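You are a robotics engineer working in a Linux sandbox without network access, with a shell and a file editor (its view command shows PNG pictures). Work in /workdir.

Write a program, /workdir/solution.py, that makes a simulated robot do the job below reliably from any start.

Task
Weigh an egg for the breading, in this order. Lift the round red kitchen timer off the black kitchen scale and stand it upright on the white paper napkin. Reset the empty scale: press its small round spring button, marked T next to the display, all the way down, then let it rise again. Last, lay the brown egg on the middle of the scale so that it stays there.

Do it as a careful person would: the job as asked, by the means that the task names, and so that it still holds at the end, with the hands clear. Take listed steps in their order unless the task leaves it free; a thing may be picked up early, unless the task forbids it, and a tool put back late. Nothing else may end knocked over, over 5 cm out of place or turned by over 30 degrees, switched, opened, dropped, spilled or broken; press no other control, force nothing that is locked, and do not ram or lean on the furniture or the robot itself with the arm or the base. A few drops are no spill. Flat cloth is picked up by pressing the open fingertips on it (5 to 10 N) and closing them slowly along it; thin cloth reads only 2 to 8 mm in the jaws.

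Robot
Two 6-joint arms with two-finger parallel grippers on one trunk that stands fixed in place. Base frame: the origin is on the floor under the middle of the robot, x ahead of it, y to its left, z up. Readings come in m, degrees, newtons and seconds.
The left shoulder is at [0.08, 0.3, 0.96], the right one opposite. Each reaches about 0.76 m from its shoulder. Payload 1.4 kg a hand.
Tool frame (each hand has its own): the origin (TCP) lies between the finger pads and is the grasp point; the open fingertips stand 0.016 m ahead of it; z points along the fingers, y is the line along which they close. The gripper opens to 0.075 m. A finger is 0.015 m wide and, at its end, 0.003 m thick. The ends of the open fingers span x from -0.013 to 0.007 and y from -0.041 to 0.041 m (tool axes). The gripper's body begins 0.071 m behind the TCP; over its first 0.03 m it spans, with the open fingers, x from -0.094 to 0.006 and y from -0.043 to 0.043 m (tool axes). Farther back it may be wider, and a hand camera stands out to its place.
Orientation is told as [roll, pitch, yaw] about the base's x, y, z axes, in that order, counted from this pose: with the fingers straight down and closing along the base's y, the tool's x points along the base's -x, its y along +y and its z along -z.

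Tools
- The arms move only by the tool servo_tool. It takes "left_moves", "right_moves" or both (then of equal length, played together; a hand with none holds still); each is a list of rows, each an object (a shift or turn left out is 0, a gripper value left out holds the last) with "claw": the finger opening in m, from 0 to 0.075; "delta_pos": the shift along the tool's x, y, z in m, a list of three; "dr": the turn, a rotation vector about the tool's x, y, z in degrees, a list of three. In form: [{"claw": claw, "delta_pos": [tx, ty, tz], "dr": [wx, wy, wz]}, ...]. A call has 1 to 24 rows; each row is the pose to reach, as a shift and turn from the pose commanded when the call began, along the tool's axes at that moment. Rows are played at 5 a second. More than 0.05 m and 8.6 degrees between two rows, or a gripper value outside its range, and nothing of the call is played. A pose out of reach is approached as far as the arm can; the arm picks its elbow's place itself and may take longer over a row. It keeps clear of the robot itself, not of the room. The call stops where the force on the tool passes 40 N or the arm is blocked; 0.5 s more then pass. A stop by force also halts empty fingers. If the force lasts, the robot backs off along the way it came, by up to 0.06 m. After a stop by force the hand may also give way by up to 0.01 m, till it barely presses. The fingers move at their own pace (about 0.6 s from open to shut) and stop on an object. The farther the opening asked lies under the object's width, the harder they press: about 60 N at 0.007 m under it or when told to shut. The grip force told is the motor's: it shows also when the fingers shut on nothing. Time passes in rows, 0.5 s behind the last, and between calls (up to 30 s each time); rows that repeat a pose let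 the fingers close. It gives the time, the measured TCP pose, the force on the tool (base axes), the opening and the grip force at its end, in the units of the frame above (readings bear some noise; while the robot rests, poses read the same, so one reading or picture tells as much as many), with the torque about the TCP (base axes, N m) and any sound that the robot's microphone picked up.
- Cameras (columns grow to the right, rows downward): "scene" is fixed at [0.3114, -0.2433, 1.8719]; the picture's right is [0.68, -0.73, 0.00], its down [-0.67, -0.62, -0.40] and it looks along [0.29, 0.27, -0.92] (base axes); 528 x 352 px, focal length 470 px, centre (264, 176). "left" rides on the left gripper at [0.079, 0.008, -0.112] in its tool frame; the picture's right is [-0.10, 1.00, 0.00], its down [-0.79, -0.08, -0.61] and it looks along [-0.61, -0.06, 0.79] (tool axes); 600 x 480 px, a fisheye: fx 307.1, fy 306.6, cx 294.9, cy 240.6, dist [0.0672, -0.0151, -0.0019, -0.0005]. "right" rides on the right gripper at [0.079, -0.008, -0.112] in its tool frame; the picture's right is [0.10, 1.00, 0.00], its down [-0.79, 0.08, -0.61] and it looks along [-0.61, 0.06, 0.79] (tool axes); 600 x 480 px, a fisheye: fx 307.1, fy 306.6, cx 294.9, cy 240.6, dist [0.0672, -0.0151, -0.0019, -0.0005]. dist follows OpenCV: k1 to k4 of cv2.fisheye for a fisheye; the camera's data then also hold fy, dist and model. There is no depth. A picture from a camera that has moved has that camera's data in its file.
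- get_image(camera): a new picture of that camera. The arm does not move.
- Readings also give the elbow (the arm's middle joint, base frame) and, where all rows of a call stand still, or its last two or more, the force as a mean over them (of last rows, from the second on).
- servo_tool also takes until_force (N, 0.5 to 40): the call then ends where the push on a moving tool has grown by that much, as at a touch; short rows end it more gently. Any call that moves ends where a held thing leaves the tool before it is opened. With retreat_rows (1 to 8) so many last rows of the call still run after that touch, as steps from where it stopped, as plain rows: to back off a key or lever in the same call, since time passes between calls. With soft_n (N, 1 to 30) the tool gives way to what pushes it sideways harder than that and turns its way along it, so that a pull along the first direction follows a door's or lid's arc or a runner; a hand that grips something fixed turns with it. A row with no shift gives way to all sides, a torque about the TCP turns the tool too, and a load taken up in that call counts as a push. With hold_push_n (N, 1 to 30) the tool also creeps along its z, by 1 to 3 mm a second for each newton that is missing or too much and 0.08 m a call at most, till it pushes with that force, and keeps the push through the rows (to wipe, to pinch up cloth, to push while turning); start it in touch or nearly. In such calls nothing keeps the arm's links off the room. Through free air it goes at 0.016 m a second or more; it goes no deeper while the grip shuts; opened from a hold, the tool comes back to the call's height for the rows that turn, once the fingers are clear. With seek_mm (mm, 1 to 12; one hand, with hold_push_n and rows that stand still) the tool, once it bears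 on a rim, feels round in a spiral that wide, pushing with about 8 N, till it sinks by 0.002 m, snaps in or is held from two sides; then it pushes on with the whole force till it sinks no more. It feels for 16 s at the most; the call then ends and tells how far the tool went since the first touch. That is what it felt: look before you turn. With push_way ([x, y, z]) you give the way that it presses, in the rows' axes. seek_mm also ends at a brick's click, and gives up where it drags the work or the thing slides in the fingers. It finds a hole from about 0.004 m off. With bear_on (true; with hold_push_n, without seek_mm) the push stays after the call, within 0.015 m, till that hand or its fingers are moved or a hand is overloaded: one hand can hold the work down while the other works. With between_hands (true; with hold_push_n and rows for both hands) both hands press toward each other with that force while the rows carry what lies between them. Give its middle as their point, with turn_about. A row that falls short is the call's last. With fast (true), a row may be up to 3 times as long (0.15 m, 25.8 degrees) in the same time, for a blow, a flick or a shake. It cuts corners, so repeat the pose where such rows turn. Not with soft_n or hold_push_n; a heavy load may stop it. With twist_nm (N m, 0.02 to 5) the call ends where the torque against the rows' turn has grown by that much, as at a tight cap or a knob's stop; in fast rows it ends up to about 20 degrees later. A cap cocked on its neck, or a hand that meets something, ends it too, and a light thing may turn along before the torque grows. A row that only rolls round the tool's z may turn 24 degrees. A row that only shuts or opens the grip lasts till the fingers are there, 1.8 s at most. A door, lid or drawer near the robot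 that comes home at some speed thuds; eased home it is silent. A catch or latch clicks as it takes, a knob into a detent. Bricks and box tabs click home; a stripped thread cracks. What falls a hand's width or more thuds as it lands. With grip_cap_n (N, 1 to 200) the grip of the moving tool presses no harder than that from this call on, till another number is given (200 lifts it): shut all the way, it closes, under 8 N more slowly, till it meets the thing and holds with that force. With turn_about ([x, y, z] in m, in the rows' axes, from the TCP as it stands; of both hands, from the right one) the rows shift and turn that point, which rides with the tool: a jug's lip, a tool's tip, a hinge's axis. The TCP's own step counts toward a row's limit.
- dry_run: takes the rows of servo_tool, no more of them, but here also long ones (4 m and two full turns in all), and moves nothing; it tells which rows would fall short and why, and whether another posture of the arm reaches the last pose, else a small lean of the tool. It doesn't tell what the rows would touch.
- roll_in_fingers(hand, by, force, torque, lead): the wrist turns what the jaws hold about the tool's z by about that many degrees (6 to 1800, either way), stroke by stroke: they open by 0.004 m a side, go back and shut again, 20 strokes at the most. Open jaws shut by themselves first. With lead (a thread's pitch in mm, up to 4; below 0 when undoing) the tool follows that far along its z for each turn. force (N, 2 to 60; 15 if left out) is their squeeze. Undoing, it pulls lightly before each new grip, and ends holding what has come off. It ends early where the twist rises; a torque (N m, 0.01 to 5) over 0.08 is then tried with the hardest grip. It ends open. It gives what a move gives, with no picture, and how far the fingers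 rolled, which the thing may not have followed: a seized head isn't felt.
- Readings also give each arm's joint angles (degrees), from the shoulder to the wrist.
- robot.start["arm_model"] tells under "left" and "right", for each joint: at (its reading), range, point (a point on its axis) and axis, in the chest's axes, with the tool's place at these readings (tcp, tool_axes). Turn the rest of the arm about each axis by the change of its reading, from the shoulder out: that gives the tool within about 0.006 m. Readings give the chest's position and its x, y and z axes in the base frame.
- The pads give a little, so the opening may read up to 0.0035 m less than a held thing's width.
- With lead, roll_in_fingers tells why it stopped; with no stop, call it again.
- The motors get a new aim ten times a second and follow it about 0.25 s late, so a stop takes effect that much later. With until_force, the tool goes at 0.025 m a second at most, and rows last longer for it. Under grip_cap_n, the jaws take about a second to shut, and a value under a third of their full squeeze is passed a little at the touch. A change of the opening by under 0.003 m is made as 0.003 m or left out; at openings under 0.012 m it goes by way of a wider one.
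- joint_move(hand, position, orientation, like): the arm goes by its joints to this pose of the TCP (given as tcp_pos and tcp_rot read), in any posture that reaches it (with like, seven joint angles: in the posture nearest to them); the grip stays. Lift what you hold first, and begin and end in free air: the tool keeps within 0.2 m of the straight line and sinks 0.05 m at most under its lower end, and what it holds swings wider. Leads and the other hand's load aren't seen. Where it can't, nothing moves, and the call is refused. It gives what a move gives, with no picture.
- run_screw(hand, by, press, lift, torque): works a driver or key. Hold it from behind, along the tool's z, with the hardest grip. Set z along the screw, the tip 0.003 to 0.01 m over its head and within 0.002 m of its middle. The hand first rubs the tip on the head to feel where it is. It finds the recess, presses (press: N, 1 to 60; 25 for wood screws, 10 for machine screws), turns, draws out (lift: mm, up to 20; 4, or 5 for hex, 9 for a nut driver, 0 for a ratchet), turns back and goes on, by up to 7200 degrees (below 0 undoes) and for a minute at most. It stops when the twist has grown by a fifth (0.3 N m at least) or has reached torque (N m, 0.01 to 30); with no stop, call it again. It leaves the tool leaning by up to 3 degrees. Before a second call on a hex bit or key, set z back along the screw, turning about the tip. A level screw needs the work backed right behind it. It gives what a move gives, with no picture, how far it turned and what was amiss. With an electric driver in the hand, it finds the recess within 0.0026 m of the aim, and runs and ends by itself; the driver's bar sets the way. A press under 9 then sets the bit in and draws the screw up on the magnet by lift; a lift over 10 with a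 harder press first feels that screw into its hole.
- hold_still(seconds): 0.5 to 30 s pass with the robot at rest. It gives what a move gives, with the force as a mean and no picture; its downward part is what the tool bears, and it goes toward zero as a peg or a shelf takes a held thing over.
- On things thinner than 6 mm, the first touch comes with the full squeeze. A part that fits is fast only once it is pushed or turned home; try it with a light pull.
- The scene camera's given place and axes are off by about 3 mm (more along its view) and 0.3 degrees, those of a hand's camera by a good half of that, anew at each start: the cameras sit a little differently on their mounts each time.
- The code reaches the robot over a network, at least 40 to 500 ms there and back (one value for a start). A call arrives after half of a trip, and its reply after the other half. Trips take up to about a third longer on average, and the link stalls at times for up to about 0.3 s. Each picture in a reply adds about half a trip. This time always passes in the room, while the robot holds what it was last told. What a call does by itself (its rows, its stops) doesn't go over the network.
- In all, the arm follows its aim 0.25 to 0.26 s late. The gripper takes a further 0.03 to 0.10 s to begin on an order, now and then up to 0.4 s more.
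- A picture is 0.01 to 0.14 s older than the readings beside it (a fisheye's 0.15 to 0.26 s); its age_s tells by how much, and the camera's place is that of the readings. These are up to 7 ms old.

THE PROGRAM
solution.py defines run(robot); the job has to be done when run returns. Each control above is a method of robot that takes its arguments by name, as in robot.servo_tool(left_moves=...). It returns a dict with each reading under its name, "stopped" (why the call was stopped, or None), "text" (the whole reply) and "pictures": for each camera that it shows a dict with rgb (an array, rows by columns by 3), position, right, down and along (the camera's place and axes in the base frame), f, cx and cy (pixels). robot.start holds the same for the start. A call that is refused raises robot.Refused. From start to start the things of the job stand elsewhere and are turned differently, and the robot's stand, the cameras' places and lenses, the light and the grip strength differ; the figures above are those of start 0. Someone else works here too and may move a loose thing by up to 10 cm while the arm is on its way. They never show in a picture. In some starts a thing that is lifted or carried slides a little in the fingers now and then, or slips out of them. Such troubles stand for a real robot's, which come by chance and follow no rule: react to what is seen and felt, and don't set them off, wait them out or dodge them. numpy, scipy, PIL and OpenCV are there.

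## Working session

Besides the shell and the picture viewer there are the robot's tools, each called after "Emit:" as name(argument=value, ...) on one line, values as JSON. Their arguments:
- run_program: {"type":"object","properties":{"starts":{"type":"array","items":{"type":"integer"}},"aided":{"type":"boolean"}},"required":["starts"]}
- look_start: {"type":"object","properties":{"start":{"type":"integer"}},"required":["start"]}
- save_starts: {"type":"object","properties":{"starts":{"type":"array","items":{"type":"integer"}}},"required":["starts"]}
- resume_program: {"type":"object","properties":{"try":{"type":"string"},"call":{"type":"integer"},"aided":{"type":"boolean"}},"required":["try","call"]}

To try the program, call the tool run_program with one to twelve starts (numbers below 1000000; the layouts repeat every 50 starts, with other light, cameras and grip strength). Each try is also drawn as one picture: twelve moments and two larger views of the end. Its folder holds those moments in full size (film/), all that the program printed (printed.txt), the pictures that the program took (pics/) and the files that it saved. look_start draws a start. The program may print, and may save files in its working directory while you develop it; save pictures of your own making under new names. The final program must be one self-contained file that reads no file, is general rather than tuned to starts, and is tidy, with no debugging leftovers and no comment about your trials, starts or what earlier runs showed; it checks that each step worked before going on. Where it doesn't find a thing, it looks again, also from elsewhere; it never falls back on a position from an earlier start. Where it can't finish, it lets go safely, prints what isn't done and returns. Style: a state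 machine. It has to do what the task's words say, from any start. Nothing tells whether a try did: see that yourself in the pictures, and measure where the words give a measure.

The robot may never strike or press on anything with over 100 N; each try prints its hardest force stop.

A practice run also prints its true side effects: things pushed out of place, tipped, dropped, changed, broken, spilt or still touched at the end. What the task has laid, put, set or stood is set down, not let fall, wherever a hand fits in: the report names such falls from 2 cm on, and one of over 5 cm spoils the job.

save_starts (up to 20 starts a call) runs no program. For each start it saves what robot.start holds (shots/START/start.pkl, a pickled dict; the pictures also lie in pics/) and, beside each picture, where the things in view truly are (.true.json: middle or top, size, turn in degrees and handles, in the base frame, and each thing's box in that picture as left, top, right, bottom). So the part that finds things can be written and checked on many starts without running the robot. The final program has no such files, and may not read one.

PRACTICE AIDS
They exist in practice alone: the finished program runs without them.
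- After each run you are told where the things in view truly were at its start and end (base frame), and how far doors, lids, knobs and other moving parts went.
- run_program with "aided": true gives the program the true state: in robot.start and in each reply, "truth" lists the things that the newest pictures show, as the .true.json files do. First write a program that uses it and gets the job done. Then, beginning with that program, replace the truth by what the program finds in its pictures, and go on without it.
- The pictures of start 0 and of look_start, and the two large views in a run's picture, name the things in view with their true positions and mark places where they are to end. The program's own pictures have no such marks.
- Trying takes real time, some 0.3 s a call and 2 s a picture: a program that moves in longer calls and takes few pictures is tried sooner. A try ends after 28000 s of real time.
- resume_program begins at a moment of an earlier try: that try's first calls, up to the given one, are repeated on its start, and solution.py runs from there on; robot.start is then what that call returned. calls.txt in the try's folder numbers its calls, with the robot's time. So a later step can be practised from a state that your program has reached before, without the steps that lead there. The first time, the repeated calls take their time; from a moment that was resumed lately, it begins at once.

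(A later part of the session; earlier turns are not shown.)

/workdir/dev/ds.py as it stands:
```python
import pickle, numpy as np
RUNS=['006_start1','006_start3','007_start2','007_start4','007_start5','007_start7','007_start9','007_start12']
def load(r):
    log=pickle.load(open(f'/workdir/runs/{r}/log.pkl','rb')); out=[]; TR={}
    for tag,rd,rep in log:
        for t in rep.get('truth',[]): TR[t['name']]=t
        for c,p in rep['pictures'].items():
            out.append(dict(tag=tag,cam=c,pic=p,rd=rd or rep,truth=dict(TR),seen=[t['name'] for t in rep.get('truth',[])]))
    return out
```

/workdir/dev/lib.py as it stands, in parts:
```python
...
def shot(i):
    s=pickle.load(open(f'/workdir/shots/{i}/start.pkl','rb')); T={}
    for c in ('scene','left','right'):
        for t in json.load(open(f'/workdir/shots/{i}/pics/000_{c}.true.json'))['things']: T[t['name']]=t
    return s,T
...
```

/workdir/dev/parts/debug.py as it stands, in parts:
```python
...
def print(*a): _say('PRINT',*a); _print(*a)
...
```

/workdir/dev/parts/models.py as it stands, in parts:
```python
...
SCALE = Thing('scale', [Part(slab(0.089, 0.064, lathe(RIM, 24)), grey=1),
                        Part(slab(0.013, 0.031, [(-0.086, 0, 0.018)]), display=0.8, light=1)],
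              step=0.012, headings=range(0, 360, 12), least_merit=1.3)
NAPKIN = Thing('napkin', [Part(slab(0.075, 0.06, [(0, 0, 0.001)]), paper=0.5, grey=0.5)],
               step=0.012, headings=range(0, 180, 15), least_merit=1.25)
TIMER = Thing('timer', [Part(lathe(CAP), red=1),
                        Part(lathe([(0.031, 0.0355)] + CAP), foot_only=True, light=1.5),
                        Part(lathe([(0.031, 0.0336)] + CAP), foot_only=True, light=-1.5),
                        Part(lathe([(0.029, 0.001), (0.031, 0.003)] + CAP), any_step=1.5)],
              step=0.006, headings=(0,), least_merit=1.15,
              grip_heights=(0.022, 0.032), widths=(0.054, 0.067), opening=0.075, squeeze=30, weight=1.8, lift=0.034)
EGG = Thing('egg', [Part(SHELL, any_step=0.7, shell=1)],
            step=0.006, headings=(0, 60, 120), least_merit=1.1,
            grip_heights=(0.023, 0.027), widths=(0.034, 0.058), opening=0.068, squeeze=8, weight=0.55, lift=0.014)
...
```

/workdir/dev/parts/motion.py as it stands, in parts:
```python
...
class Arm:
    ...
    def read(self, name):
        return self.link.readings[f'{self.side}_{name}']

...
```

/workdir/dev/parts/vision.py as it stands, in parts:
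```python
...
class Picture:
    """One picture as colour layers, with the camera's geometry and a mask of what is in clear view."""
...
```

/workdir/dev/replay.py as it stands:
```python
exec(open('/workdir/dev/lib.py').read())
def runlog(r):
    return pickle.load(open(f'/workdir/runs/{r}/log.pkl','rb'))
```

Emit:
run_program(starts=[2,52,102,17,19,57,58,62], aided=true)

```text
start 2: the program ran to its end; ended at 257 s after 146 calls; force stops 0; side effects: none; picture: runs/013_start2/film.png
truly, at the start (base frame, m): kitchen timer middle [0.66, -0.05, 0.935], turned -90.0 degrees; paper napkin middle [0.618, -0.272, 0.901], its own corners [[0.529, -0.24, 0.9], [0.61, -0.366, 0.9], [0.61, -0.366, 0.901], [0.529, -0.24, 0.901]], 54% lying open; kitchen scale tare button middle [0.554, -0.105, 0.919], slid to -0.0 (shut 0.0, open 0.002); egg middle [0.525, 0.24, 0.921], turned -162.0 degrees; kitchen scale pan top [0.658, -0.05, 0.918], turned -90.0 degrees; kitchen scale middle [0.64, -0.05, 0.909], turned -90.0 degrees; dial middle [0.66, -0.05, 0.966], turned to 0.0 degrees (shut 0.0, open 355.0)
truly, at the end (base frame, m): kitchen timer middle [0.61, -0.273, 0.918], turned -120.0 degrees; paper napkin middle [0.618, -0.272, 0.901], its own corners [[0.529, -0.24, 0.9], [0.61, -0.366, 0.9], [0.61, -0.366, 0.901], [0.529, -0.24, 0.901]], 54% lying open; kitchen scale tare button middle [0.554, -0.105, 0.919], slid to -0.0 (shut 0.0, open 0.002); egg middle [0.655, -0.057, 0.937], turned -173.0 degrees; kitchen scale pan top [0.658, -0.05, 0.918], turned -90.0 degrees; dial middle [0.61, -0.273, 0.949], turned to 0.0 degrees (shut 0.0, open 355.0)
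truly, parts that move: kitchen scale tare button slides from 0 (shut) to 2 (open) mm: -0 at the start, -0 to 2 on the way, -0 at the end; dial turns from 0 (shut) to 355 (open) degrees: 0 at the start, 0 to 0 on the way, 0 at the end
take: the right hand does not see the egg where it was
take: the right hand does not see the egg where it was
The job is done.
su take pu su tare su take pu su take re su take re su take pu su co su

start 52: the program ran to its end; ended at 177 s after 115 calls; force stops 0; side effects: none; picture: runs/013_start52/film.png
truly, at the start (base frame, m): kitchen timer middle [0.66, -0.05, 0.935], turned -90.0 degrees; paper napkin middle [0.618, -0.272, 0.901], its own corners [[0.529, -0.24, 0.9], [0.61, -0.366, 0.9], [0.61, -0.366, 0.901], [0.529, -0.24, 0.901]], 54% lying open; kitchen scale tare button middle [0.554, -0.105, 0.919], slid to -0.0 (shut 0.0, open 0.002); egg middle [0.525, 0.24, 0.921], turned -162.0 degrees; kitchen scale pan top [0.658, -0.05, 0.918], turned -90.0 degrees; kitchen scale middle [0.64, -0.05, 0.909], turned -90.0 degrees; dial middle [0.66, -0.05, 0.966], turned to 0.0 degrees (shut 0.0, open 355.0)
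truly, at the end (base frame, m): kitchen timer middle [0.615, -0.27, 0.918], turned -109.0 degrees; paper napkin middle [0.618, -0.272, 0.901], its own corners [[0.529, -0.24, 0.9], [0.61, -0.366, 0.9], [0.61, -0.366, 0.901], [0.529, -0.24, 0.901]], 54% lying open; kitchen scale tare button middle [0.554, -0.105, 0.919], slid to -0.0 (shut 0.0, open 0.002); egg middle [0.656, -0.052, 0.937], turned -171.0 degrees; kitchen scale pan top [0.658, -0.05, 0.918], turned -90.0 degrees; dial middle [0.615, -0.27, 0.949], turned to 0.0 degrees (shut 0.0, open 355.0)
truly, parts that move: kitchen scale tare button slides from 0 (shut) to 2 (open) mm: -0 at the start, -0 to 2 on the way, -0 at the end; dial turns from 0 (shut) to 355 (open) degrees: 0 at the start, 0 to 0 on the way, 0 at the end
The job is done.
su take pu su tare su take pu su take pu su co su

start 102: the program ran to its end; ended at 164 s after 110 calls; force stops 0; side effects: none; picture: runs/013_start102/film.png
truly, at the start (base frame, m): kitchen timer middle [0.66, -0.05, 0.935], turned -90.0 degrees; paper napkin middle [0.618, -0.272, 0.901], its own corners [[0.529, -0.24, 0.9], [0.61, -0.366, 0.9], [0.61, -0.366, 0.901], [0.529, -0.24, 0.901]], 54% lying open; kitchen scale tare button middle [0.554, -0.105, 0.919], slid to -0.0 (shut 0.0, open 0.002); egg middle [0.525, 0.24, 0.921], turned -162.0 degrees; kitchen scale pan top [0.658, -0.05, 0.918], turned -90.0 degrees; kitchen scale middle [0.64, -0.05, 0.909], turned -90.0 degrees; dial middle [0.66, -0.05, 0.966], turned to 0.0 degrees (shut 0.0, open 355.0)
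truly, at the end (base frame, m): kitchen timer middle [0.615, -0.271, 0.918], turned -109.0 degrees; paper napkin middle [0.618, -0.272, 0.901], its own corners [[0.529, -0.24, 0.9], [0.61, -0.366, 0.9], [0.61, -0.366, 0.901], [0.529, -0.24, 0.901]], 54% lying open; kitchen scale tare button middle [0.554, -0.105, 0.919], slid to -0.0 (shut 0.0, open 0.002); egg middle [0.655, -0.047, 0.937], turned -180.0 degrees; kitchen scale pan top [0.658, -0.05, 0.918], turned -90.0 degrees; dial middle [0.615, -0.271, 0.949], turned to 0.0 degrees (shut 0.0, open 355.0)
truly, parts that move: kitchen scale tare button slides from 0 (shut) to 2 (open) mm: -0 at the start, -0 to 2 on the way, -0 at the end; dial turns from 0 (shut) to 355 (open) degrees: 0 at the start, 0 to 0 on the way, 0 at the end
The job is done.
su take pu su tare su take pu su take pu su co su

start 17: the program ran to its end; ended at 136 s after 88 calls; force stops 0; side effects: none; picture: runs/013_start17/film.png
truly, at the start (base frame, m): kitchen timer middle [0.56, 0.1, 0.935], turned -90.0 degrees; paper napkin middle [0.518, -0.122, 0.901], its own corners [[0.429, -0.09, 0.9], [0.51, -0.216, 0.9], [0.51, -0.216, 0.901], [0.429, -0.09, 0.901]], 54% lying open; kitchen scale tare button middle [0.454, 0.045, 0.919], slid to -0.0 (shut 0.0, open 0.002); egg middle [0.575, 0.358, 0.921], turned 170.0 degrees; kitchen scale pan top [0.558, 0.1, 0.918], turned -90.0 degrees; dial middle [0.56, 0.1, 0.966], turned to 0.0 degrees (shut 0.0, open 355.0); kitchen scale middle [0.54, 0.1, 0.909], turned -90.0 degrees; tongs middle [0.639, -0.512, 0.915], turned -92.0 degrees; rectangular dish middle [0.722, 0.353, 0.934], turned -90.0 degrees
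truly, at the end (base frame, m): kitchen timer middle [0.516, -0.117, 0.918], turned -111.0 degrees; paper napkin middle [0.518, -0.122, 0.901], its own corners [[0.429, -0.09, 0.9], [0.51, -0.216, 0.9], [0.51, -0.216, 0.901], [0.429, -0.09, 0.901]], 54% lying open; kitchen scale tare button middle [0.454, 0.045, 0.919], slid to -0.0 (shut 0.0, open 0.002); egg middle [0.552, 0.099, 0.939], turned 167.0 degrees; kitchen scale pan top [0.558, 0.1, 0.918], turned -90.0 degrees; dial middle [0.516, -0.117, 0.949], turned to 0.0 degrees (shut 0.0, open 355.0); tongs middle [0.639, -0.512, 0.915], turned -92.0 degrees; teaspoon middle [0.675, -0.33, 0.907], turned -2.0 degrees; whisk middle [0.7, -0.505, 0.927], turned -87.0 degrees; small ramekin middle [0.645, 0.575, 0.923], turned -90.0 degrees; spoon middle [0.695, -0.285, 0.909], turned 6.0 degrees
truly, parts that move: kitchen scale tare button slides from 0 (shut) to 2 (open) mm: -0 at the start, -0 to 2 on the way, -0 at the end; dial turns from 0 (shut) to 355 (open) degrees: 0 at the start, 0 to 0 on the way, 0 at the end
The job is done.
su take pu su tare su take pu su co su

start 19: the program ran to its end; ended at 141 s after 83 calls; force stops 0; side effects: none; picture: runs/013_start19/film.png
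truly, at the start (base frame, m): kitchen timer middle [0.56, 0.05, 0.935], turned -90.0 degrees; paper napkin middle [0.518, -0.172, 0.901], its own corners [[0.429, -0.14, 0.9], [0.51, -0.266, 0.9], [0.51, -0.266, 0.901], [0.429, -0.14, 0.901]], 54% lying open; kitchen scale tare button middle [0.454, -0.005, 0.919], slid to -0.0 (shut 0.0, open 0.002); egg middle [0.44, 0.261, 0.921], turned 81.0 degrees; kitchen scale pan top [0.558, 0.05, 0.918], turned -90.0 degrees; dial middle [0.56, 0.05, 0.966], turned to 0.0 degrees (shut 0.0, open 355.0); kitchen scale middle [0.54, 0.05, 0.909], turned -90.0 degrees; small ramekin middle [0.645, 0.525, 0.923], turned -90.0 degrees; rectangular dish middle [0.722, 0.303, 0.934], turned -90.0 degrees; tongs middle [0.639, -0.562, 0.915], turned -92.0 degrees; fork middle [0.69, 0.445, 0.911], turned -4.0 degrees
truly, at the end (base frame, m): kitchen timer middle [0.518, -0.174, 0.918], turned -109.0 degrees; paper napkin middle [0.518, -0.172, 0.901], its own corners [[0.429, -0.14, 0.9], [0.51, -0.266, 0.9], [0.51, -0.266, 0.901], [0.429, -0.14, 0.901]], 54% lying open; kitchen scale tare button middle [0.454, -0.005, 0.919], slid to -0.0 (shut 0.0, open 0.002); egg middle [0.562, 0.049, 0.939], turned -2.0 degrees; kitchen scale pan top [0.558, 0.05, 0.918], turned -90.0 degrees; dial middle [0.518, -0.174, 0.949], turned to 0.0 degrees (shut 0.0, open 355.0); small ramekin middle [0.645, 0.525, 0.923], turned -90.0 degrees; tongs middle [0.639, -0.562, 0.915], turned -92.0 degrees
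truly, parts that move: kitchen scale tare button slides from 0 (shut) to 2 (open) mm: -0 at the start, -0 to 2 on the way, -0 at the end; dial turns from 0 (shut) to 355 (open) degrees: 0 at the start, 0 to 0 on the way, 0 at the end
The job is done.
su take pu su tare su take pu su co su

start 57: the program ran to its end; ended at 148 s after 83 calls; force stops 0; side effects: none; picture: runs/013_start57/film.png
truly, at the start (base frame, m): kitchen timer middle [0.61, 0.05, 0.935], turned -90.0 degrees; paper napkin middle [0.568, -0.172, 0.901], its own corners [[0.479, -0.14, 0.9], [0.56, -0.266, 0.9], [0.56, -0.266, 0.901], [0.479, -0.14, 0.901]], 54% lying open; kitchen scale tare button middle [0.504, -0.005, 0.919], slid to -0.0 (shut 0.0, open 0.002); egg middle [0.604, 0.202, 0.921], turned -32.0 degrees; kitchen scale pan top [0.608, 0.05, 0.918], turned -90.0 degrees; kitchen scale middle [0.59, 0.05, 0.909], turned -90.0 degrees; dial middle [0.61, 0.05, 0.966], turned to 0.0 degrees (shut 0.0, open 355.0)
truly, at the end (base frame, m): kitchen timer middle [0.571, -0.176, 0.918], turned -109.0 degrees; paper napkin middle [0.568, -0.172, 0.901], its own corners [[0.479, -0.14, 0.9], [0.56, -0.266, 0.9], [0.56, -0.266, 0.901], [0.479, -0.14, 0.901]], 54% lying open; kitchen scale tare button middle [0.504, -0.005, 0.919], slid to -0.0 (shut 0.0, open 0.002); egg middle [0.61, 0.047, 0.939], turned -27.0 degrees; kitchen scale pan top [0.608, 0.05, 0.918], turned -90.0 degrees
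truly, parts that move: kitchen scale tare button slides from 0 (shut) to 2 (open) mm: -0 at the start, -0 to 2 on the way, -0 at the end; dial turns from 0 (shut) to 355 (open) degrees: 0 at the start, 0 to 0.1 on the way, 0.1 at the end
The job is done.
su take pu su tare su take pu su co su

start 58: the program ran to its end; ended at 181 s after 95 calls; force stops 0; side effects: none; picture: runs/013_start58/film.png
truly, at the start (base frame, m): kitchen timer middle [0.61, 0.05, 0.935], turned -90.0 degrees; paper napkin middle [0.568, -0.172, 0.901], its own corners [[0.479, -0.14, 0.9], [0.56, -0.266, 0.9], [0.56, -0.266, 0.901], [0.479, -0.14, 0.901]], 54% lying open; kitchen scale tare button middle [0.504, -0.005, 0.919], slid to -0.0 (shut 0.0, open 0.002); egg middle [0.621, 0.35, 0.921], turned -138.0 degrees; kitchen scale pan top [0.608, 0.05, 0.918], turned -90.0 degrees; kitchen scale middle [0.59, 0.05, 0.909], turned -90.0 degrees; dial middle [0.61, 0.05, 0.966], turned to 0.0 degrees (shut 0.0, open 355.0); small ramekin middle [0.695, 0.525, 0.923], turned -90.0 degrees; teaspoon middle [0.725, -0.38, 0.907], turned -2.0 degrees
truly, at the end (base frame, m): kitchen timer middle [0.566, -0.171, 0.918], turned -107.0 degrees; paper napkin middle [0.568, -0.172, 0.901], its own corners [[0.479, -0.14, 0.9], [0.56, -0.266, 0.9], [0.56, -0.266, 0.901], [0.479, -0.14, 0.901]], 54% lying open; kitchen scale tare button middle [0.504, -0.005, 0.919], slid to -0.0 (shut 0.0, open 0.002); egg middle [0.595, 0.047, 0.937], turned 157.0 degrees; kitchen scale pan top [0.608, 0.05, 0.918], turned -90.0 degrees
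truly, parts that move: kitchen scale tare button slides from 0 (shut) to 2 (open) mm: -0 at the start, -0 to 2 on the way, -0 at the end; dial turns from 0 (shut) to 355 (open) degrees: 0 at the start, 0 to 0.1 on the way, 0.1 at the end
The job is done.
su take pu su tare su take pu su co su

start 62: the program ran to its end; ended at 167 s after 90 calls; force stops 0; side effects: none; picture: runs/013_start62/film.png
truly, at the start (base frame, m): kitchen timer middle [0.61, 0.0, 0.935], turned -90.0 degrees; paper napkin middle [0.568, -0.222, 0.901], its own corners [[0.479, -0.19, 0.9], [0.56, -0.316, 0.9], [0.56, -0.316, 0.901], [0.479, -0.19, 0.901]], 54% lying open; kitchen scale tare button middle [0.504, -0.055, 0.919], slid to -0.0 (shut 0.0, open 0.002); egg middle [0.439, 0.26, 0.921], turned -94.0 degrees; kitchen scale pan top [0.608, 0.0, 0.918], turned -90.0 degrees; kitchen scale middle [0.59, 0.0, 0.909], turned -90.0 degrees; small ramekin middle [0.695, 0.475, 0.923], turned -90.0 degrees; dial middle [0.61, 0.0, 0.966], turned to 0.0 degrees (shut 0.0, open 355.0)
truly, at the end (base frame, m): kitchen timer middle [0.567, -0.223, 0.918], turned -110.0 degrees; paper napkin middle [0.568, -0.222, 0.901], its own corners [[0.479, -0.19, 0.9], [0.56, -0.316, 0.9], [0.56, -0.316, 0.901], [0.479, -0.19, 0.901]], 54% lying open; kitchen scale tare button middle [0.504, -0.055, 0.919], slid to -0.0 (shut 0.0, open 0.002); egg middle [0.617, -0.005, 0.937], turned -52.0 degrees; kitchen scale pan top [0.608, 0.0, 0.918], turned -90.0 degrees; dial middle [0.567, -0.223, 0.949], turned to 0.0 degrees (shut 0.0, open 355.0)
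truly, parts that move: kitchen scale tare button slides from 0 (shut) to 2 (open) mm: -0 at the start, -0 to 2 on the way, -0 at the end; dial turns from 0 (shut) to 355 (open) degrees: 0 at the start, 0 to 0 on the way, 0 at the end
The job is done.
su take pu su tare su take pu su co su
```

```bash
cd /workdir; python3 dev/sumr.py 013; cat >> dev/replay.py <<'EOF'
import glob
TH={t.name:t for t in (SCALE,NAPKIN,TIMER,EGG)}
FULL={'timer':'kitchen timer','egg':'egg','napkin':'paper napkin','scale':'kitchen scale'}
def vis(pattern,kinds=None,names=None,build=True):
    for d in sorted(glob.glob(f'/workdir/runs/{pattern}')):
        try: V=pickle.load(open(d+'/vis.pkl','rb'))
        except FileNotFoundError: continue
        st,log=runlog(d.split('/')[-1])
        for kind,i,o,ax,clear,name,args,res in V:
            if kind=='<listcomp>': kind='watch_load'
            if kinds and kind not in kinds or names and name not in names: continue
            c,a,r,T=log[i]; sh=r['pictures'][a['camera']]; pic=None
            if build:
                pic=Picture(sh); pic.origin,pic.axes=o,ax; pic.clear=np.unpackbits(clear)[:pic.clear.size].reshape(pic.clear.shape).astype(np.float32)
            yield dict(run=d.split('/')[-1],i=i+1,kind=kind,cam=a['camera'],pic=pic,rgb=sh['rgb'],thing=TH[name],args=args,res=res,truth=T.get(FULL[name]),T=T)
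EOF
cat > dev/t17.py <<'EOF'
exec(open('/workdir/dev/replay.py').read())
from collections import defaultdict
D=defaultdict(list)
for v in vis(sys.argv[1],('search','follow'),build=False):
    r=v['res']; D[v['kind'],v['cam']=='scene',v['thing'].name].append((-9,0,0,v['run'],v['i']) if r is None else (round(r[3]+r[2][0],2),round(r[3],2),round(r[2].max(),2),v['run'][9:],v['i']))
for k,x in D.items(): x.sort(); print(k,len(x),'med',x[len(x)//2][0],[tuple(map(lambda a:a if isinstance(a,(str,int)) else float(a),y)) for y in x[:5]])
EOF
python3 dev/t17.py '013*'
```

```text
013_start2 minbend32 maxerr8 r:tilt48/hd28/w0.0607 l:tilt54/hd14/w0.0414 r:tilt56/hd-4/w0.042 Tmoved#10:65@155>102
      PRINT take: the right hand does not see the egg where it was
      PRINT take: the right hand does not see the egg where it was
013_start17 minbend28 maxerr269 l:tilt50/hd-22/w0.0605 l:tilt34/hd-15/w0.0422 
013_start19 minbend33 maxerr6 r:tilt46/hd34/w0.0603 l:tilt38/hd54/w0.0447 
013_start52 minbend34 maxerr5 r:tilt54/hd23/w0.0605 l:tilt54/hd14/w0.0416 r:tilt56/hd-13/w0.0413 
013_start57 minbend30 maxerr4 r:tilt58/hd33/w0.0603 l:tilt46/hd-30/w0.0423 
013_start58 minbend30 maxerr7 r:tilt58/hd32/w0.0605 l:tilt44/hd36/w0.0416 
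013_start62 minbend31 maxerr5 r:tilt50/hd28/w0.0609 l:tilt48/hd-64/w0.0426 
013_start102 minbend16 maxerr19 r:tilt54/hd23/w0.0605 l:tilt56/hd24/w0.0389 r:tilt56/hd-15/w0.0432 
('search', True, 'scale') 45 med 1.82 [(1.64, 0.64, 1.0, '52', 5), (1.68, 0.68, 1.0, '52', 79), (1.68, 0.68, 1.0, '52', 113), (1.69, 0.69, 1.0, '52', 115), (1.71, 0.71, 1.0, '52', 34)]
('search', True, 'napkin') 45 med 1.7 [(-9, 0, 0, '013_start17', 42), (-9, 0, 0, '013_start17', 78), (-9, 0, 0, '013_start17', 85), (1.67, 0.67, 1.0, '2', 39), (1.67, 0.67, 1.0, '2', 50)]
('search', True, 'timer') 53 med 1.98 [(1.86, 0.86, 1.0, '52', 5), (1.86, 0.86, 1.0, '58', 5), (1.87, 0.87, 1.0, '52', 5), (1.89, 0.89, 1.0, '58', 5), (1.9, 0.9, 1.0, '17', 3)]
('search', False, 'timer') 17 med 1.75 [(1.6, 0.75, 0.87, '2', 11), (1.62, 0.71, 0.95, '58', 13), (1.63, 0.72, 0.95, '58', 11), (1.72, 0.72, 1.0, '52', 13), (1.72, 0.81, 0.9, '57', 13)]
('follow', False, 'timer') 16 med 1.39 [(0.87, 0.33, 0.77, '52', 17), (0.94, 0.2, 0.77, '102', 17), (0.99, 0.33, 0.8, '57', 17), (1.0, 0.34, 0.82, '58', 17), (1.24, 0.54, 0.81, '62', 17)]
('search', False, 'napkin') 12 med 1.66 [(1.27, 0.27, 1.0, '58', 22), (1.38, 0.52, 0.85, '57', 22), (1.47, 0.59, 0.88, '17', 20), (1.52, 0.53, 0.99, '102', 22), (1.59, 0.59, 1.0, '2', 24)]
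('search', True, 'egg') 50 med 1.82 [(1.49, 0.49, 1.0, '58', 93), (1.5, 0.5, 1.0, '58', 95), (1.53, 0.53, 1.0, '58', 93), (1.54, 0.54, 1.0, '58', 95), (1.63, 0.63, 1.0, '17', 78)]
('search', False, 'egg') 32 med 1.9 [(1.71, 0.71, 1.0, '2', 89), (1.72, 0.72, 1.0, '2', 87), (1.72, 0.72, 1.0, '2', 102), (1.73, 0.73, 1.0, '102', 82), (1.73, 0.73, 1.0, '2', 100)]
('follow', False, 'egg') 32 med 1.63 [(1.1, 0.53, 0.57, '2', 93), (1.11, 0.42, 0.69, '52', 90), (1.12, 0.52, 0.59, '2', 106), (1.14, 0.52, 0.61, '2', 120), (1.17, 0.43, 0.73, '52', 88)]
```

```bash
cd /workdir; awk '/STATE survey/{n++} n==2' runs/013_start17/trace.txt | cut -c1-170 | head -24; grep -n "err\[-\?[0-9][0-9][0-9]" runs/013_start17/trace.txt | cut -c1-200; awk '/STATE take/{n++} n==2' runs/013_start102/trace.txt | cut -c1-190 | sed -n 9,26p; ls runs/013_start17/pics | grep scene.png
```

```text
STATE survey 40.4
  #29 t42.5 go left [0.432, -0.038, 1.03] err[2.0, -0.4, 0.2] bend70 tilt51 hd-43 op0.075 
  #30 t47.4 go left [0.244, 0.484, 1.05] err[-0.7, -1.5, -1.9] bend76 tilt14 hd45 op0.075 
    search scale [0.5417, 0.0982, 0.9] hd-0 like0.82 sup[100, 100] n[44, 24] scale@[0.54, 0.1, 0.909] y-90.0 t0
    search napkin [0.5216, -0.1218, 0.9] hd123 like0.68 sup[100] n[32] napkin@[0.518, -0.122, 0.901] yNone tNone
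    search timer [0.5173, -0.1192, 0.9] hd0 like0.95 sup[100, 0, 100, 100] n[24, 12, 12, 24] timer@[0.516, -0.117, 0.918] y-111.0 t0
STATE tare 47.4
  #32 t53.5 go left [0.409, 0.074, 1.03] err[-1.6, -1.2, 0.1] bend47 tilt22 hd-34 op0.0 
  #33 t55.9 go left [0.453, 0.045, 0.977] err[3.1, -0.8, 3.0] bend38 tilt23 hd-33 op0.0 
    locate True shift[-7.9, -6.0, 5.8] twist[-0.1, -3.5, -2.5] [0.5414, 0.1011, 0.9004] hd0 like0.74 sup[100, 80] n[151, 66]
  #35 t57.2 go left [0.453, 0.045, 0.947] err[0.2, -1.5, 0.5] bend48 tilt22 hd-33 op0.0 
    locate True shift[-6.6, -6.4, 5.1] twist[-0.1, -3.0, -2.5] [0.5408, 0.0984, 0.9011] hd-0 like0.81 sup[100, 100] n[151, 74]
     TEXT 37 heard: click
  #37 push err[0.7, -0.6, 7.4] z0.9326 F[5.5, -3.3, 4.1] 0.002
  #38 push err[0.3, -0.9, 15.6] z0.9318 F[4.1, -2.5, 10.4] 0.002
  #39 t62.1 go left [0.455, 0.043, 0.967] err[-0.8, 0.4, 0.6] bend41 tilt22 hd-33 op0.0 
  #50 t83.0 go left [0.464, 0.225, 0.993] err[-1.1, 0.5, -4.2] bend103 tilt53 hd12 op0.068 
    search egg [0.5272, 0.2491, 0.8972] hd23 like0.94 sup[100] n[41] egg@[0.525, 0.24, 0.921] y-162.0 t0
    grip left cost7.6 hd24 tilt56 h0.024 goal[7.4, 5.1, 18.0] scale
    search egg [0.5273, 0.2488, 0.9004] hd-169 like0.94 sup[100] n[41] egg@[0.525, 0.24, 0.921] y-162.0 t0
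  #54 t86.7 go left [0.486, 0.231, 0.936] err[0.9, -0.3, 0.4] bend105 tilt56 hd24 op0.068 
    follow [0.5259, 0.247, 0.9022] hd-172 like0.84 sup[85] n[48] egg@[0.525, 0.24, 0.921] y-162.0 t0
  #56 t88.8 go left [0.526, 0.247, 0.924] err[1.6, 1.8, 3.0] bend98 tilt57 hd24 op0.068 
    follow [0.5231, 0.2481, 0.9009] hd-173 like0.77 sup[80] n[66] egg@[0.525, 0.24, 0.921] y-162.0 t0
    seize 0.0389 [26.1, 1.8, 9.1] egg@[0.52, 0.236, 0.92] y-162.0 t16
STATE put 91.8
  #59 t93.4 go left [0.53, 0.249, 0.943] err[1.9, 0.5, 2.6] bend94 tilt56 hd24 op0.0389 egg@[0.523, 0.236, 0.938] y-162.0 t16
    load [30.9, 0.4, 3.9] [0.5195, 0.2443, 0.9174] [0.5209, 0.2457, 0.9173] hd43 like0.73 sup[94] n[49] egg@[0.523, 0.236, 0.938] y-162.0 t16
  #61 t96.6 go left [0.603, 0.086, 0.944] err[1.7, 0.6, 2.4] bend66 tilt56 hd-5 op0.0389 egg@[0.595, 0.087, 0.937] y169.0 t16
    load [30.9, 0.5, 4.7] [0.5917, 0.0879, 0.9179] [0.5917, 0.0879, 0.9179] hd-7 like0.75 sup[96] n[48] egg@[0.595, 0.087, 0.937] y169.0 t16
  #63 t98.6 go left [0.603, 0.086, 0.962] err[1.1, -0.7, -0.3] bend64 tilt56 hd-7 op0.0389 egg@[0.594, 0.085, 0.952] y168.0 t15
    load [31.0, 0.5, 5.0] [0.5906, 0.087, 0.9336] [0.5906, 0.087, 0.9335] hd-8 like0.76 sup[96] n[49] egg@[0.594, 0.085, 0.952] y168.0 t15
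  #65 t101.4 go left [0.654, -0.051, 0.962] err[-15.7, 11.0, 0.7] bend16 tilt56 hd-31 op0.0389 egg@[0.632, -0.03, 0.953] y144.0 t15
    load [30.2, 0.4, 5.0] [0.6282, -0.0331, 0.9353] [0.6278, -0.0333, 0.9353] hd-39 like0.66 sup[100] n[47] egg@[0.632, -0.03, 0.953] y144.0 t15
000_scene.png
004_scene.png
038_scene.png
052_scene.png
096_scene.png
104_scene.png
```

View /workdir/runs/013_start17/film.png

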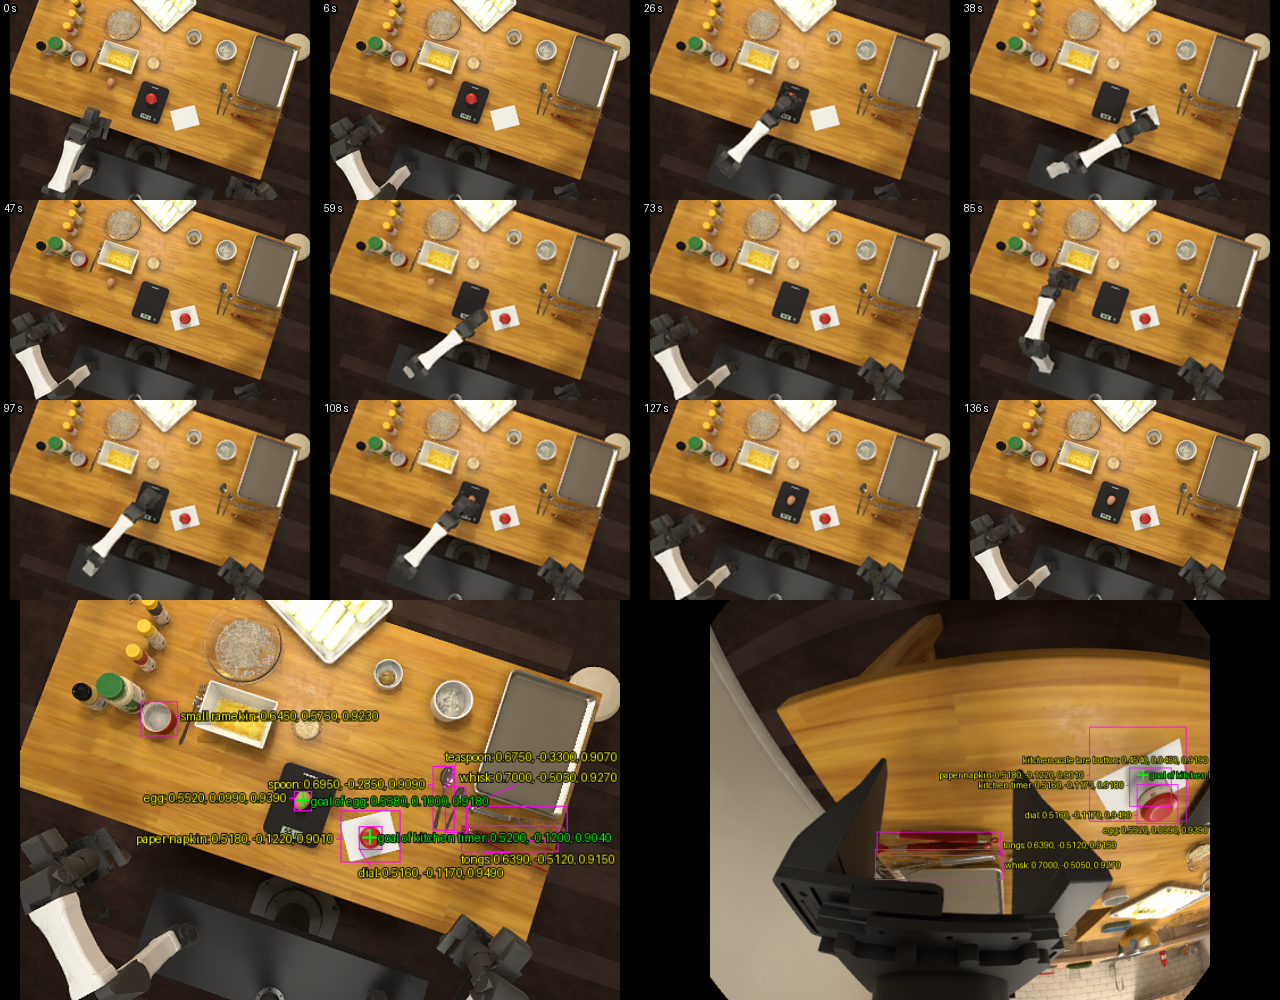

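```bash
cd /workdir; grep -n "go right" runs/013_start17/trace.txt | cut -c1-170; python3 - <<'EOF'
exec(open('dev/lib.py').read())
for i in range(20):
    s,T=shot(i); print(i,s['left_tcp_pos'],s['left_tcp_rot'],s['right_tcp_pos'],s['right_tcp_rot'],s['chest position'],T['kitchen scale']['centre'][:2])
EOF
```

```text
2:  #1 t3.0 go right [0.244, -0.484, 1.05] err[-0.6, -0.4, -0.1] bend78 tilt14 hd-45 op0.075 
60:  #43 t72.3 go right [0.346, -0.135, 1.1] err[-16.5, -267.1, -24.9] bend60 tilt11 hd-21 op0.075 
61:  #44 t73.5 go right [0.346, -0.135, 1.1] err[-16.5, -241.6, -22.4] bend61 tilt12 hd-16 op0.075 
94:  #74 t110.4 go right [0.244, -0.484, 1.05] err[-7.0, 2.3, 2.7] bend79 tilt16 hd-46 op0.075 
95:  #75 t111.3 go right [0.244, -0.484, 1.05] err[-3.2, 0.6, -1.2] bend78 tilt14 hd-46 op0.075 
103:  #79 t121.3 go right [0.346, -0.135, 1.1] err[-15.1, -261.3, -22.8] bend60 tilt12 hd-20 op0.075 
104:  #80 t122.6 go right [0.346, -0.135, 1.1] err[-14.2, -236.0, -20.5] bend61 tilt12 hd-15 op0.075 
108:  #83 t129.2 go right [0.244, -0.484, 1.05] err[-4.8, 2.3, 3.0] bend79 tilt16 hd-45 op0.075 
109:  #84 t130.1 go right [0.244, -0.484, 1.05] err[-2.8, 1.1, -1.1] bend78 tilt14 hd-45 op0.075 
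115:  #86 t134.2 go right [0.346, -0.135, 1.1] err[-15.8, -261.6, -23.2] bend60 tilt12 hd-20 op0.075 
116:  #87 t135.4 go right [0.346, -0.135, 1.1] err[-16.4, -246.4, -21.6] bend61 tilt12 hd-17 op0.075 
0 [0.3056, 0.3002, 0.8847] [-0.4, 0.0, 0.0] [0.3059, -0.3001, 0.8845] [-0.4, -0.1, 0.5] [-0.0001, 0.0001, 0.96] [0.59, 0.0]
1 [0.3068, 0.3, 0.8843] [-0.5, -0.3, 0.1] [0.3064, -0.3006, 0.8843] [-0.5, -0.3, 0.4] [-0.0, -0.0, 0.9599] [0.59, 0.0]
2 [0.3068, 0.2999, 0.8855] [0.3, -0.3, -0.4] [0.3086, -0.2989, 0.8853] [-0.1, -0.8, 0.7] [-0.0001, -0.0, 0.96] [0.64, -0.05]
3 [0.306, 0.2999, 1.0338] [0.4, -0.3, -0.6] [0.2364, -0.4627, 1.0347] [-0.4, 0.0, -0.3] [0.0, -0.0002, 0.9599] [0.54, 0.0]
4 [0.3061, 0.3004, 1.032] [-0.4, -0.1, 0.0] [0.2368, -0.463, 1.0348] [-0.6, 0.0, -0.2] [-0.0001, -0.0002, 0.9599] [0.54, 0.05]
5 [0.3087, 0.3005, 1.0331] [-0.3, -0.9, 0.0] [0.2365, -0.463, 1.0344] [-0.5, 0.1, -0.3] [0.0001, 0.0001, 0.9602] [0.54, 0.05]
6 [0.3027, 0.3006, 0.8909] [-0.3, 0.6, 0.0] [0.3028, -0.3025, 0.8844] [-0.4, 0.6, 0.0] [-0.0001, -0.0001, 0.9601] [0.59, 0.0]
7 [0.3064, 0.2998, 0.885] [0.3, -0.3, -0.5] [0.3056, -0.2992, 0.8841] [0.7, 0.0, 0.0] [-0.0002, 0.0001, 0.9598] [0.59, 0.05]
8 [0.3066, 0.2984, 0.8848] [-0.2, -0.3, -0.4] [0.304, -0.3, 0.8844] [0.4, 0.4, 0.0] [0.0, 0.0001, 0.96] [0.59, 0.05]
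9 [0.3105, 0.3001, 1.0325] [0.4, -1.3, -0.5] [0.2379, -0.4611, 1.0337] [0.2, -0.4, -0.2] [-0.0002, -0.0001, 0.9599] [0.54, 0.1]
10 [0.305, 0.2994, 0.8878] [0.4, 0.1, -0.7] [0.3064, -0.3022, 0.8847] [-0.2, -0.2, 0.1] [-0.0001, -0.0001, 0.96] [0.59, 0.0]
11 [0.3064, 0.2992, 1.0331] [-0.4, -0.3, -0.1] [0.2382, -0.4616, 1.0343] [0.0, -0.4, -0.2] [-0.0, 0.0001, 0.9599] [0.54, 0.05]
12 [0.3069, 0.3001, 0.8847] [-0.3, -0.4, 0.1] [0.3066, -0.3003, 0.8844] [-0.3, -0.3, 0.5] [0.0, -0.0, 0.96] [0.59, 0.0]
13 [0.2997, 0.2462, 1.0337] [0.3, -0.5, 0.1] [0.2381, -0.4617, 1.0345] [0.0, -0.5, 0.0] [0.0001, -0.0001, 0.9603] [0.54, 0.1]
14 [0.3025, 0.2982, 0.8908] [-0.2, 0.8, -0.4] [0.3055, -0.3023, 0.8842] [-0.3, 0.0, -0.1] [0.0, 0.0001, 0.96] [0.59, 0.0]
15 [0.3067, 0.2992, 1.0327] [-0.4, -0.3, -0.2] [0.2369, -0.4627, 1.0339] [-0.3, 0.1, -0.3] [-0.0, -0.0, 0.96] [0.54, 0.05]
16 [0.2927, 0.3758, 1.0337] [-0.3, -0.3, -0.6] [0.2368, -0.4634, 1.0346] [-0.7, 0.0, -0.3] [-0.0, -0.0, 0.96] [0.54, 0.05]
17 [0.305, 0.2972, 1.0338] [-0.5, 0.0, -0.6] [0.2378, -0.4613, 1.0343] [0.0, -0.4, -0.3] [0.0001, -0.0001, 0.96] [0.54, 0.1]
18 [0.306, 0.3024, 1.0327] [0.3, -0.1, 0.1] [0.2379, -0.4619, 1.0345] [-0.2, -0.4, -0.1] [-0.0001, 0.0001, 0.96] [0.54, 0.1]
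19 [0.3058, 0.3022, 1.0326] [0.4, -0.1, 0.0] [0.2372, -0.4636, 1.0346] [-0.7, -0.1, -0.2] [0.0, 0.0002, 0.9599] [0.54, 0.05]
```

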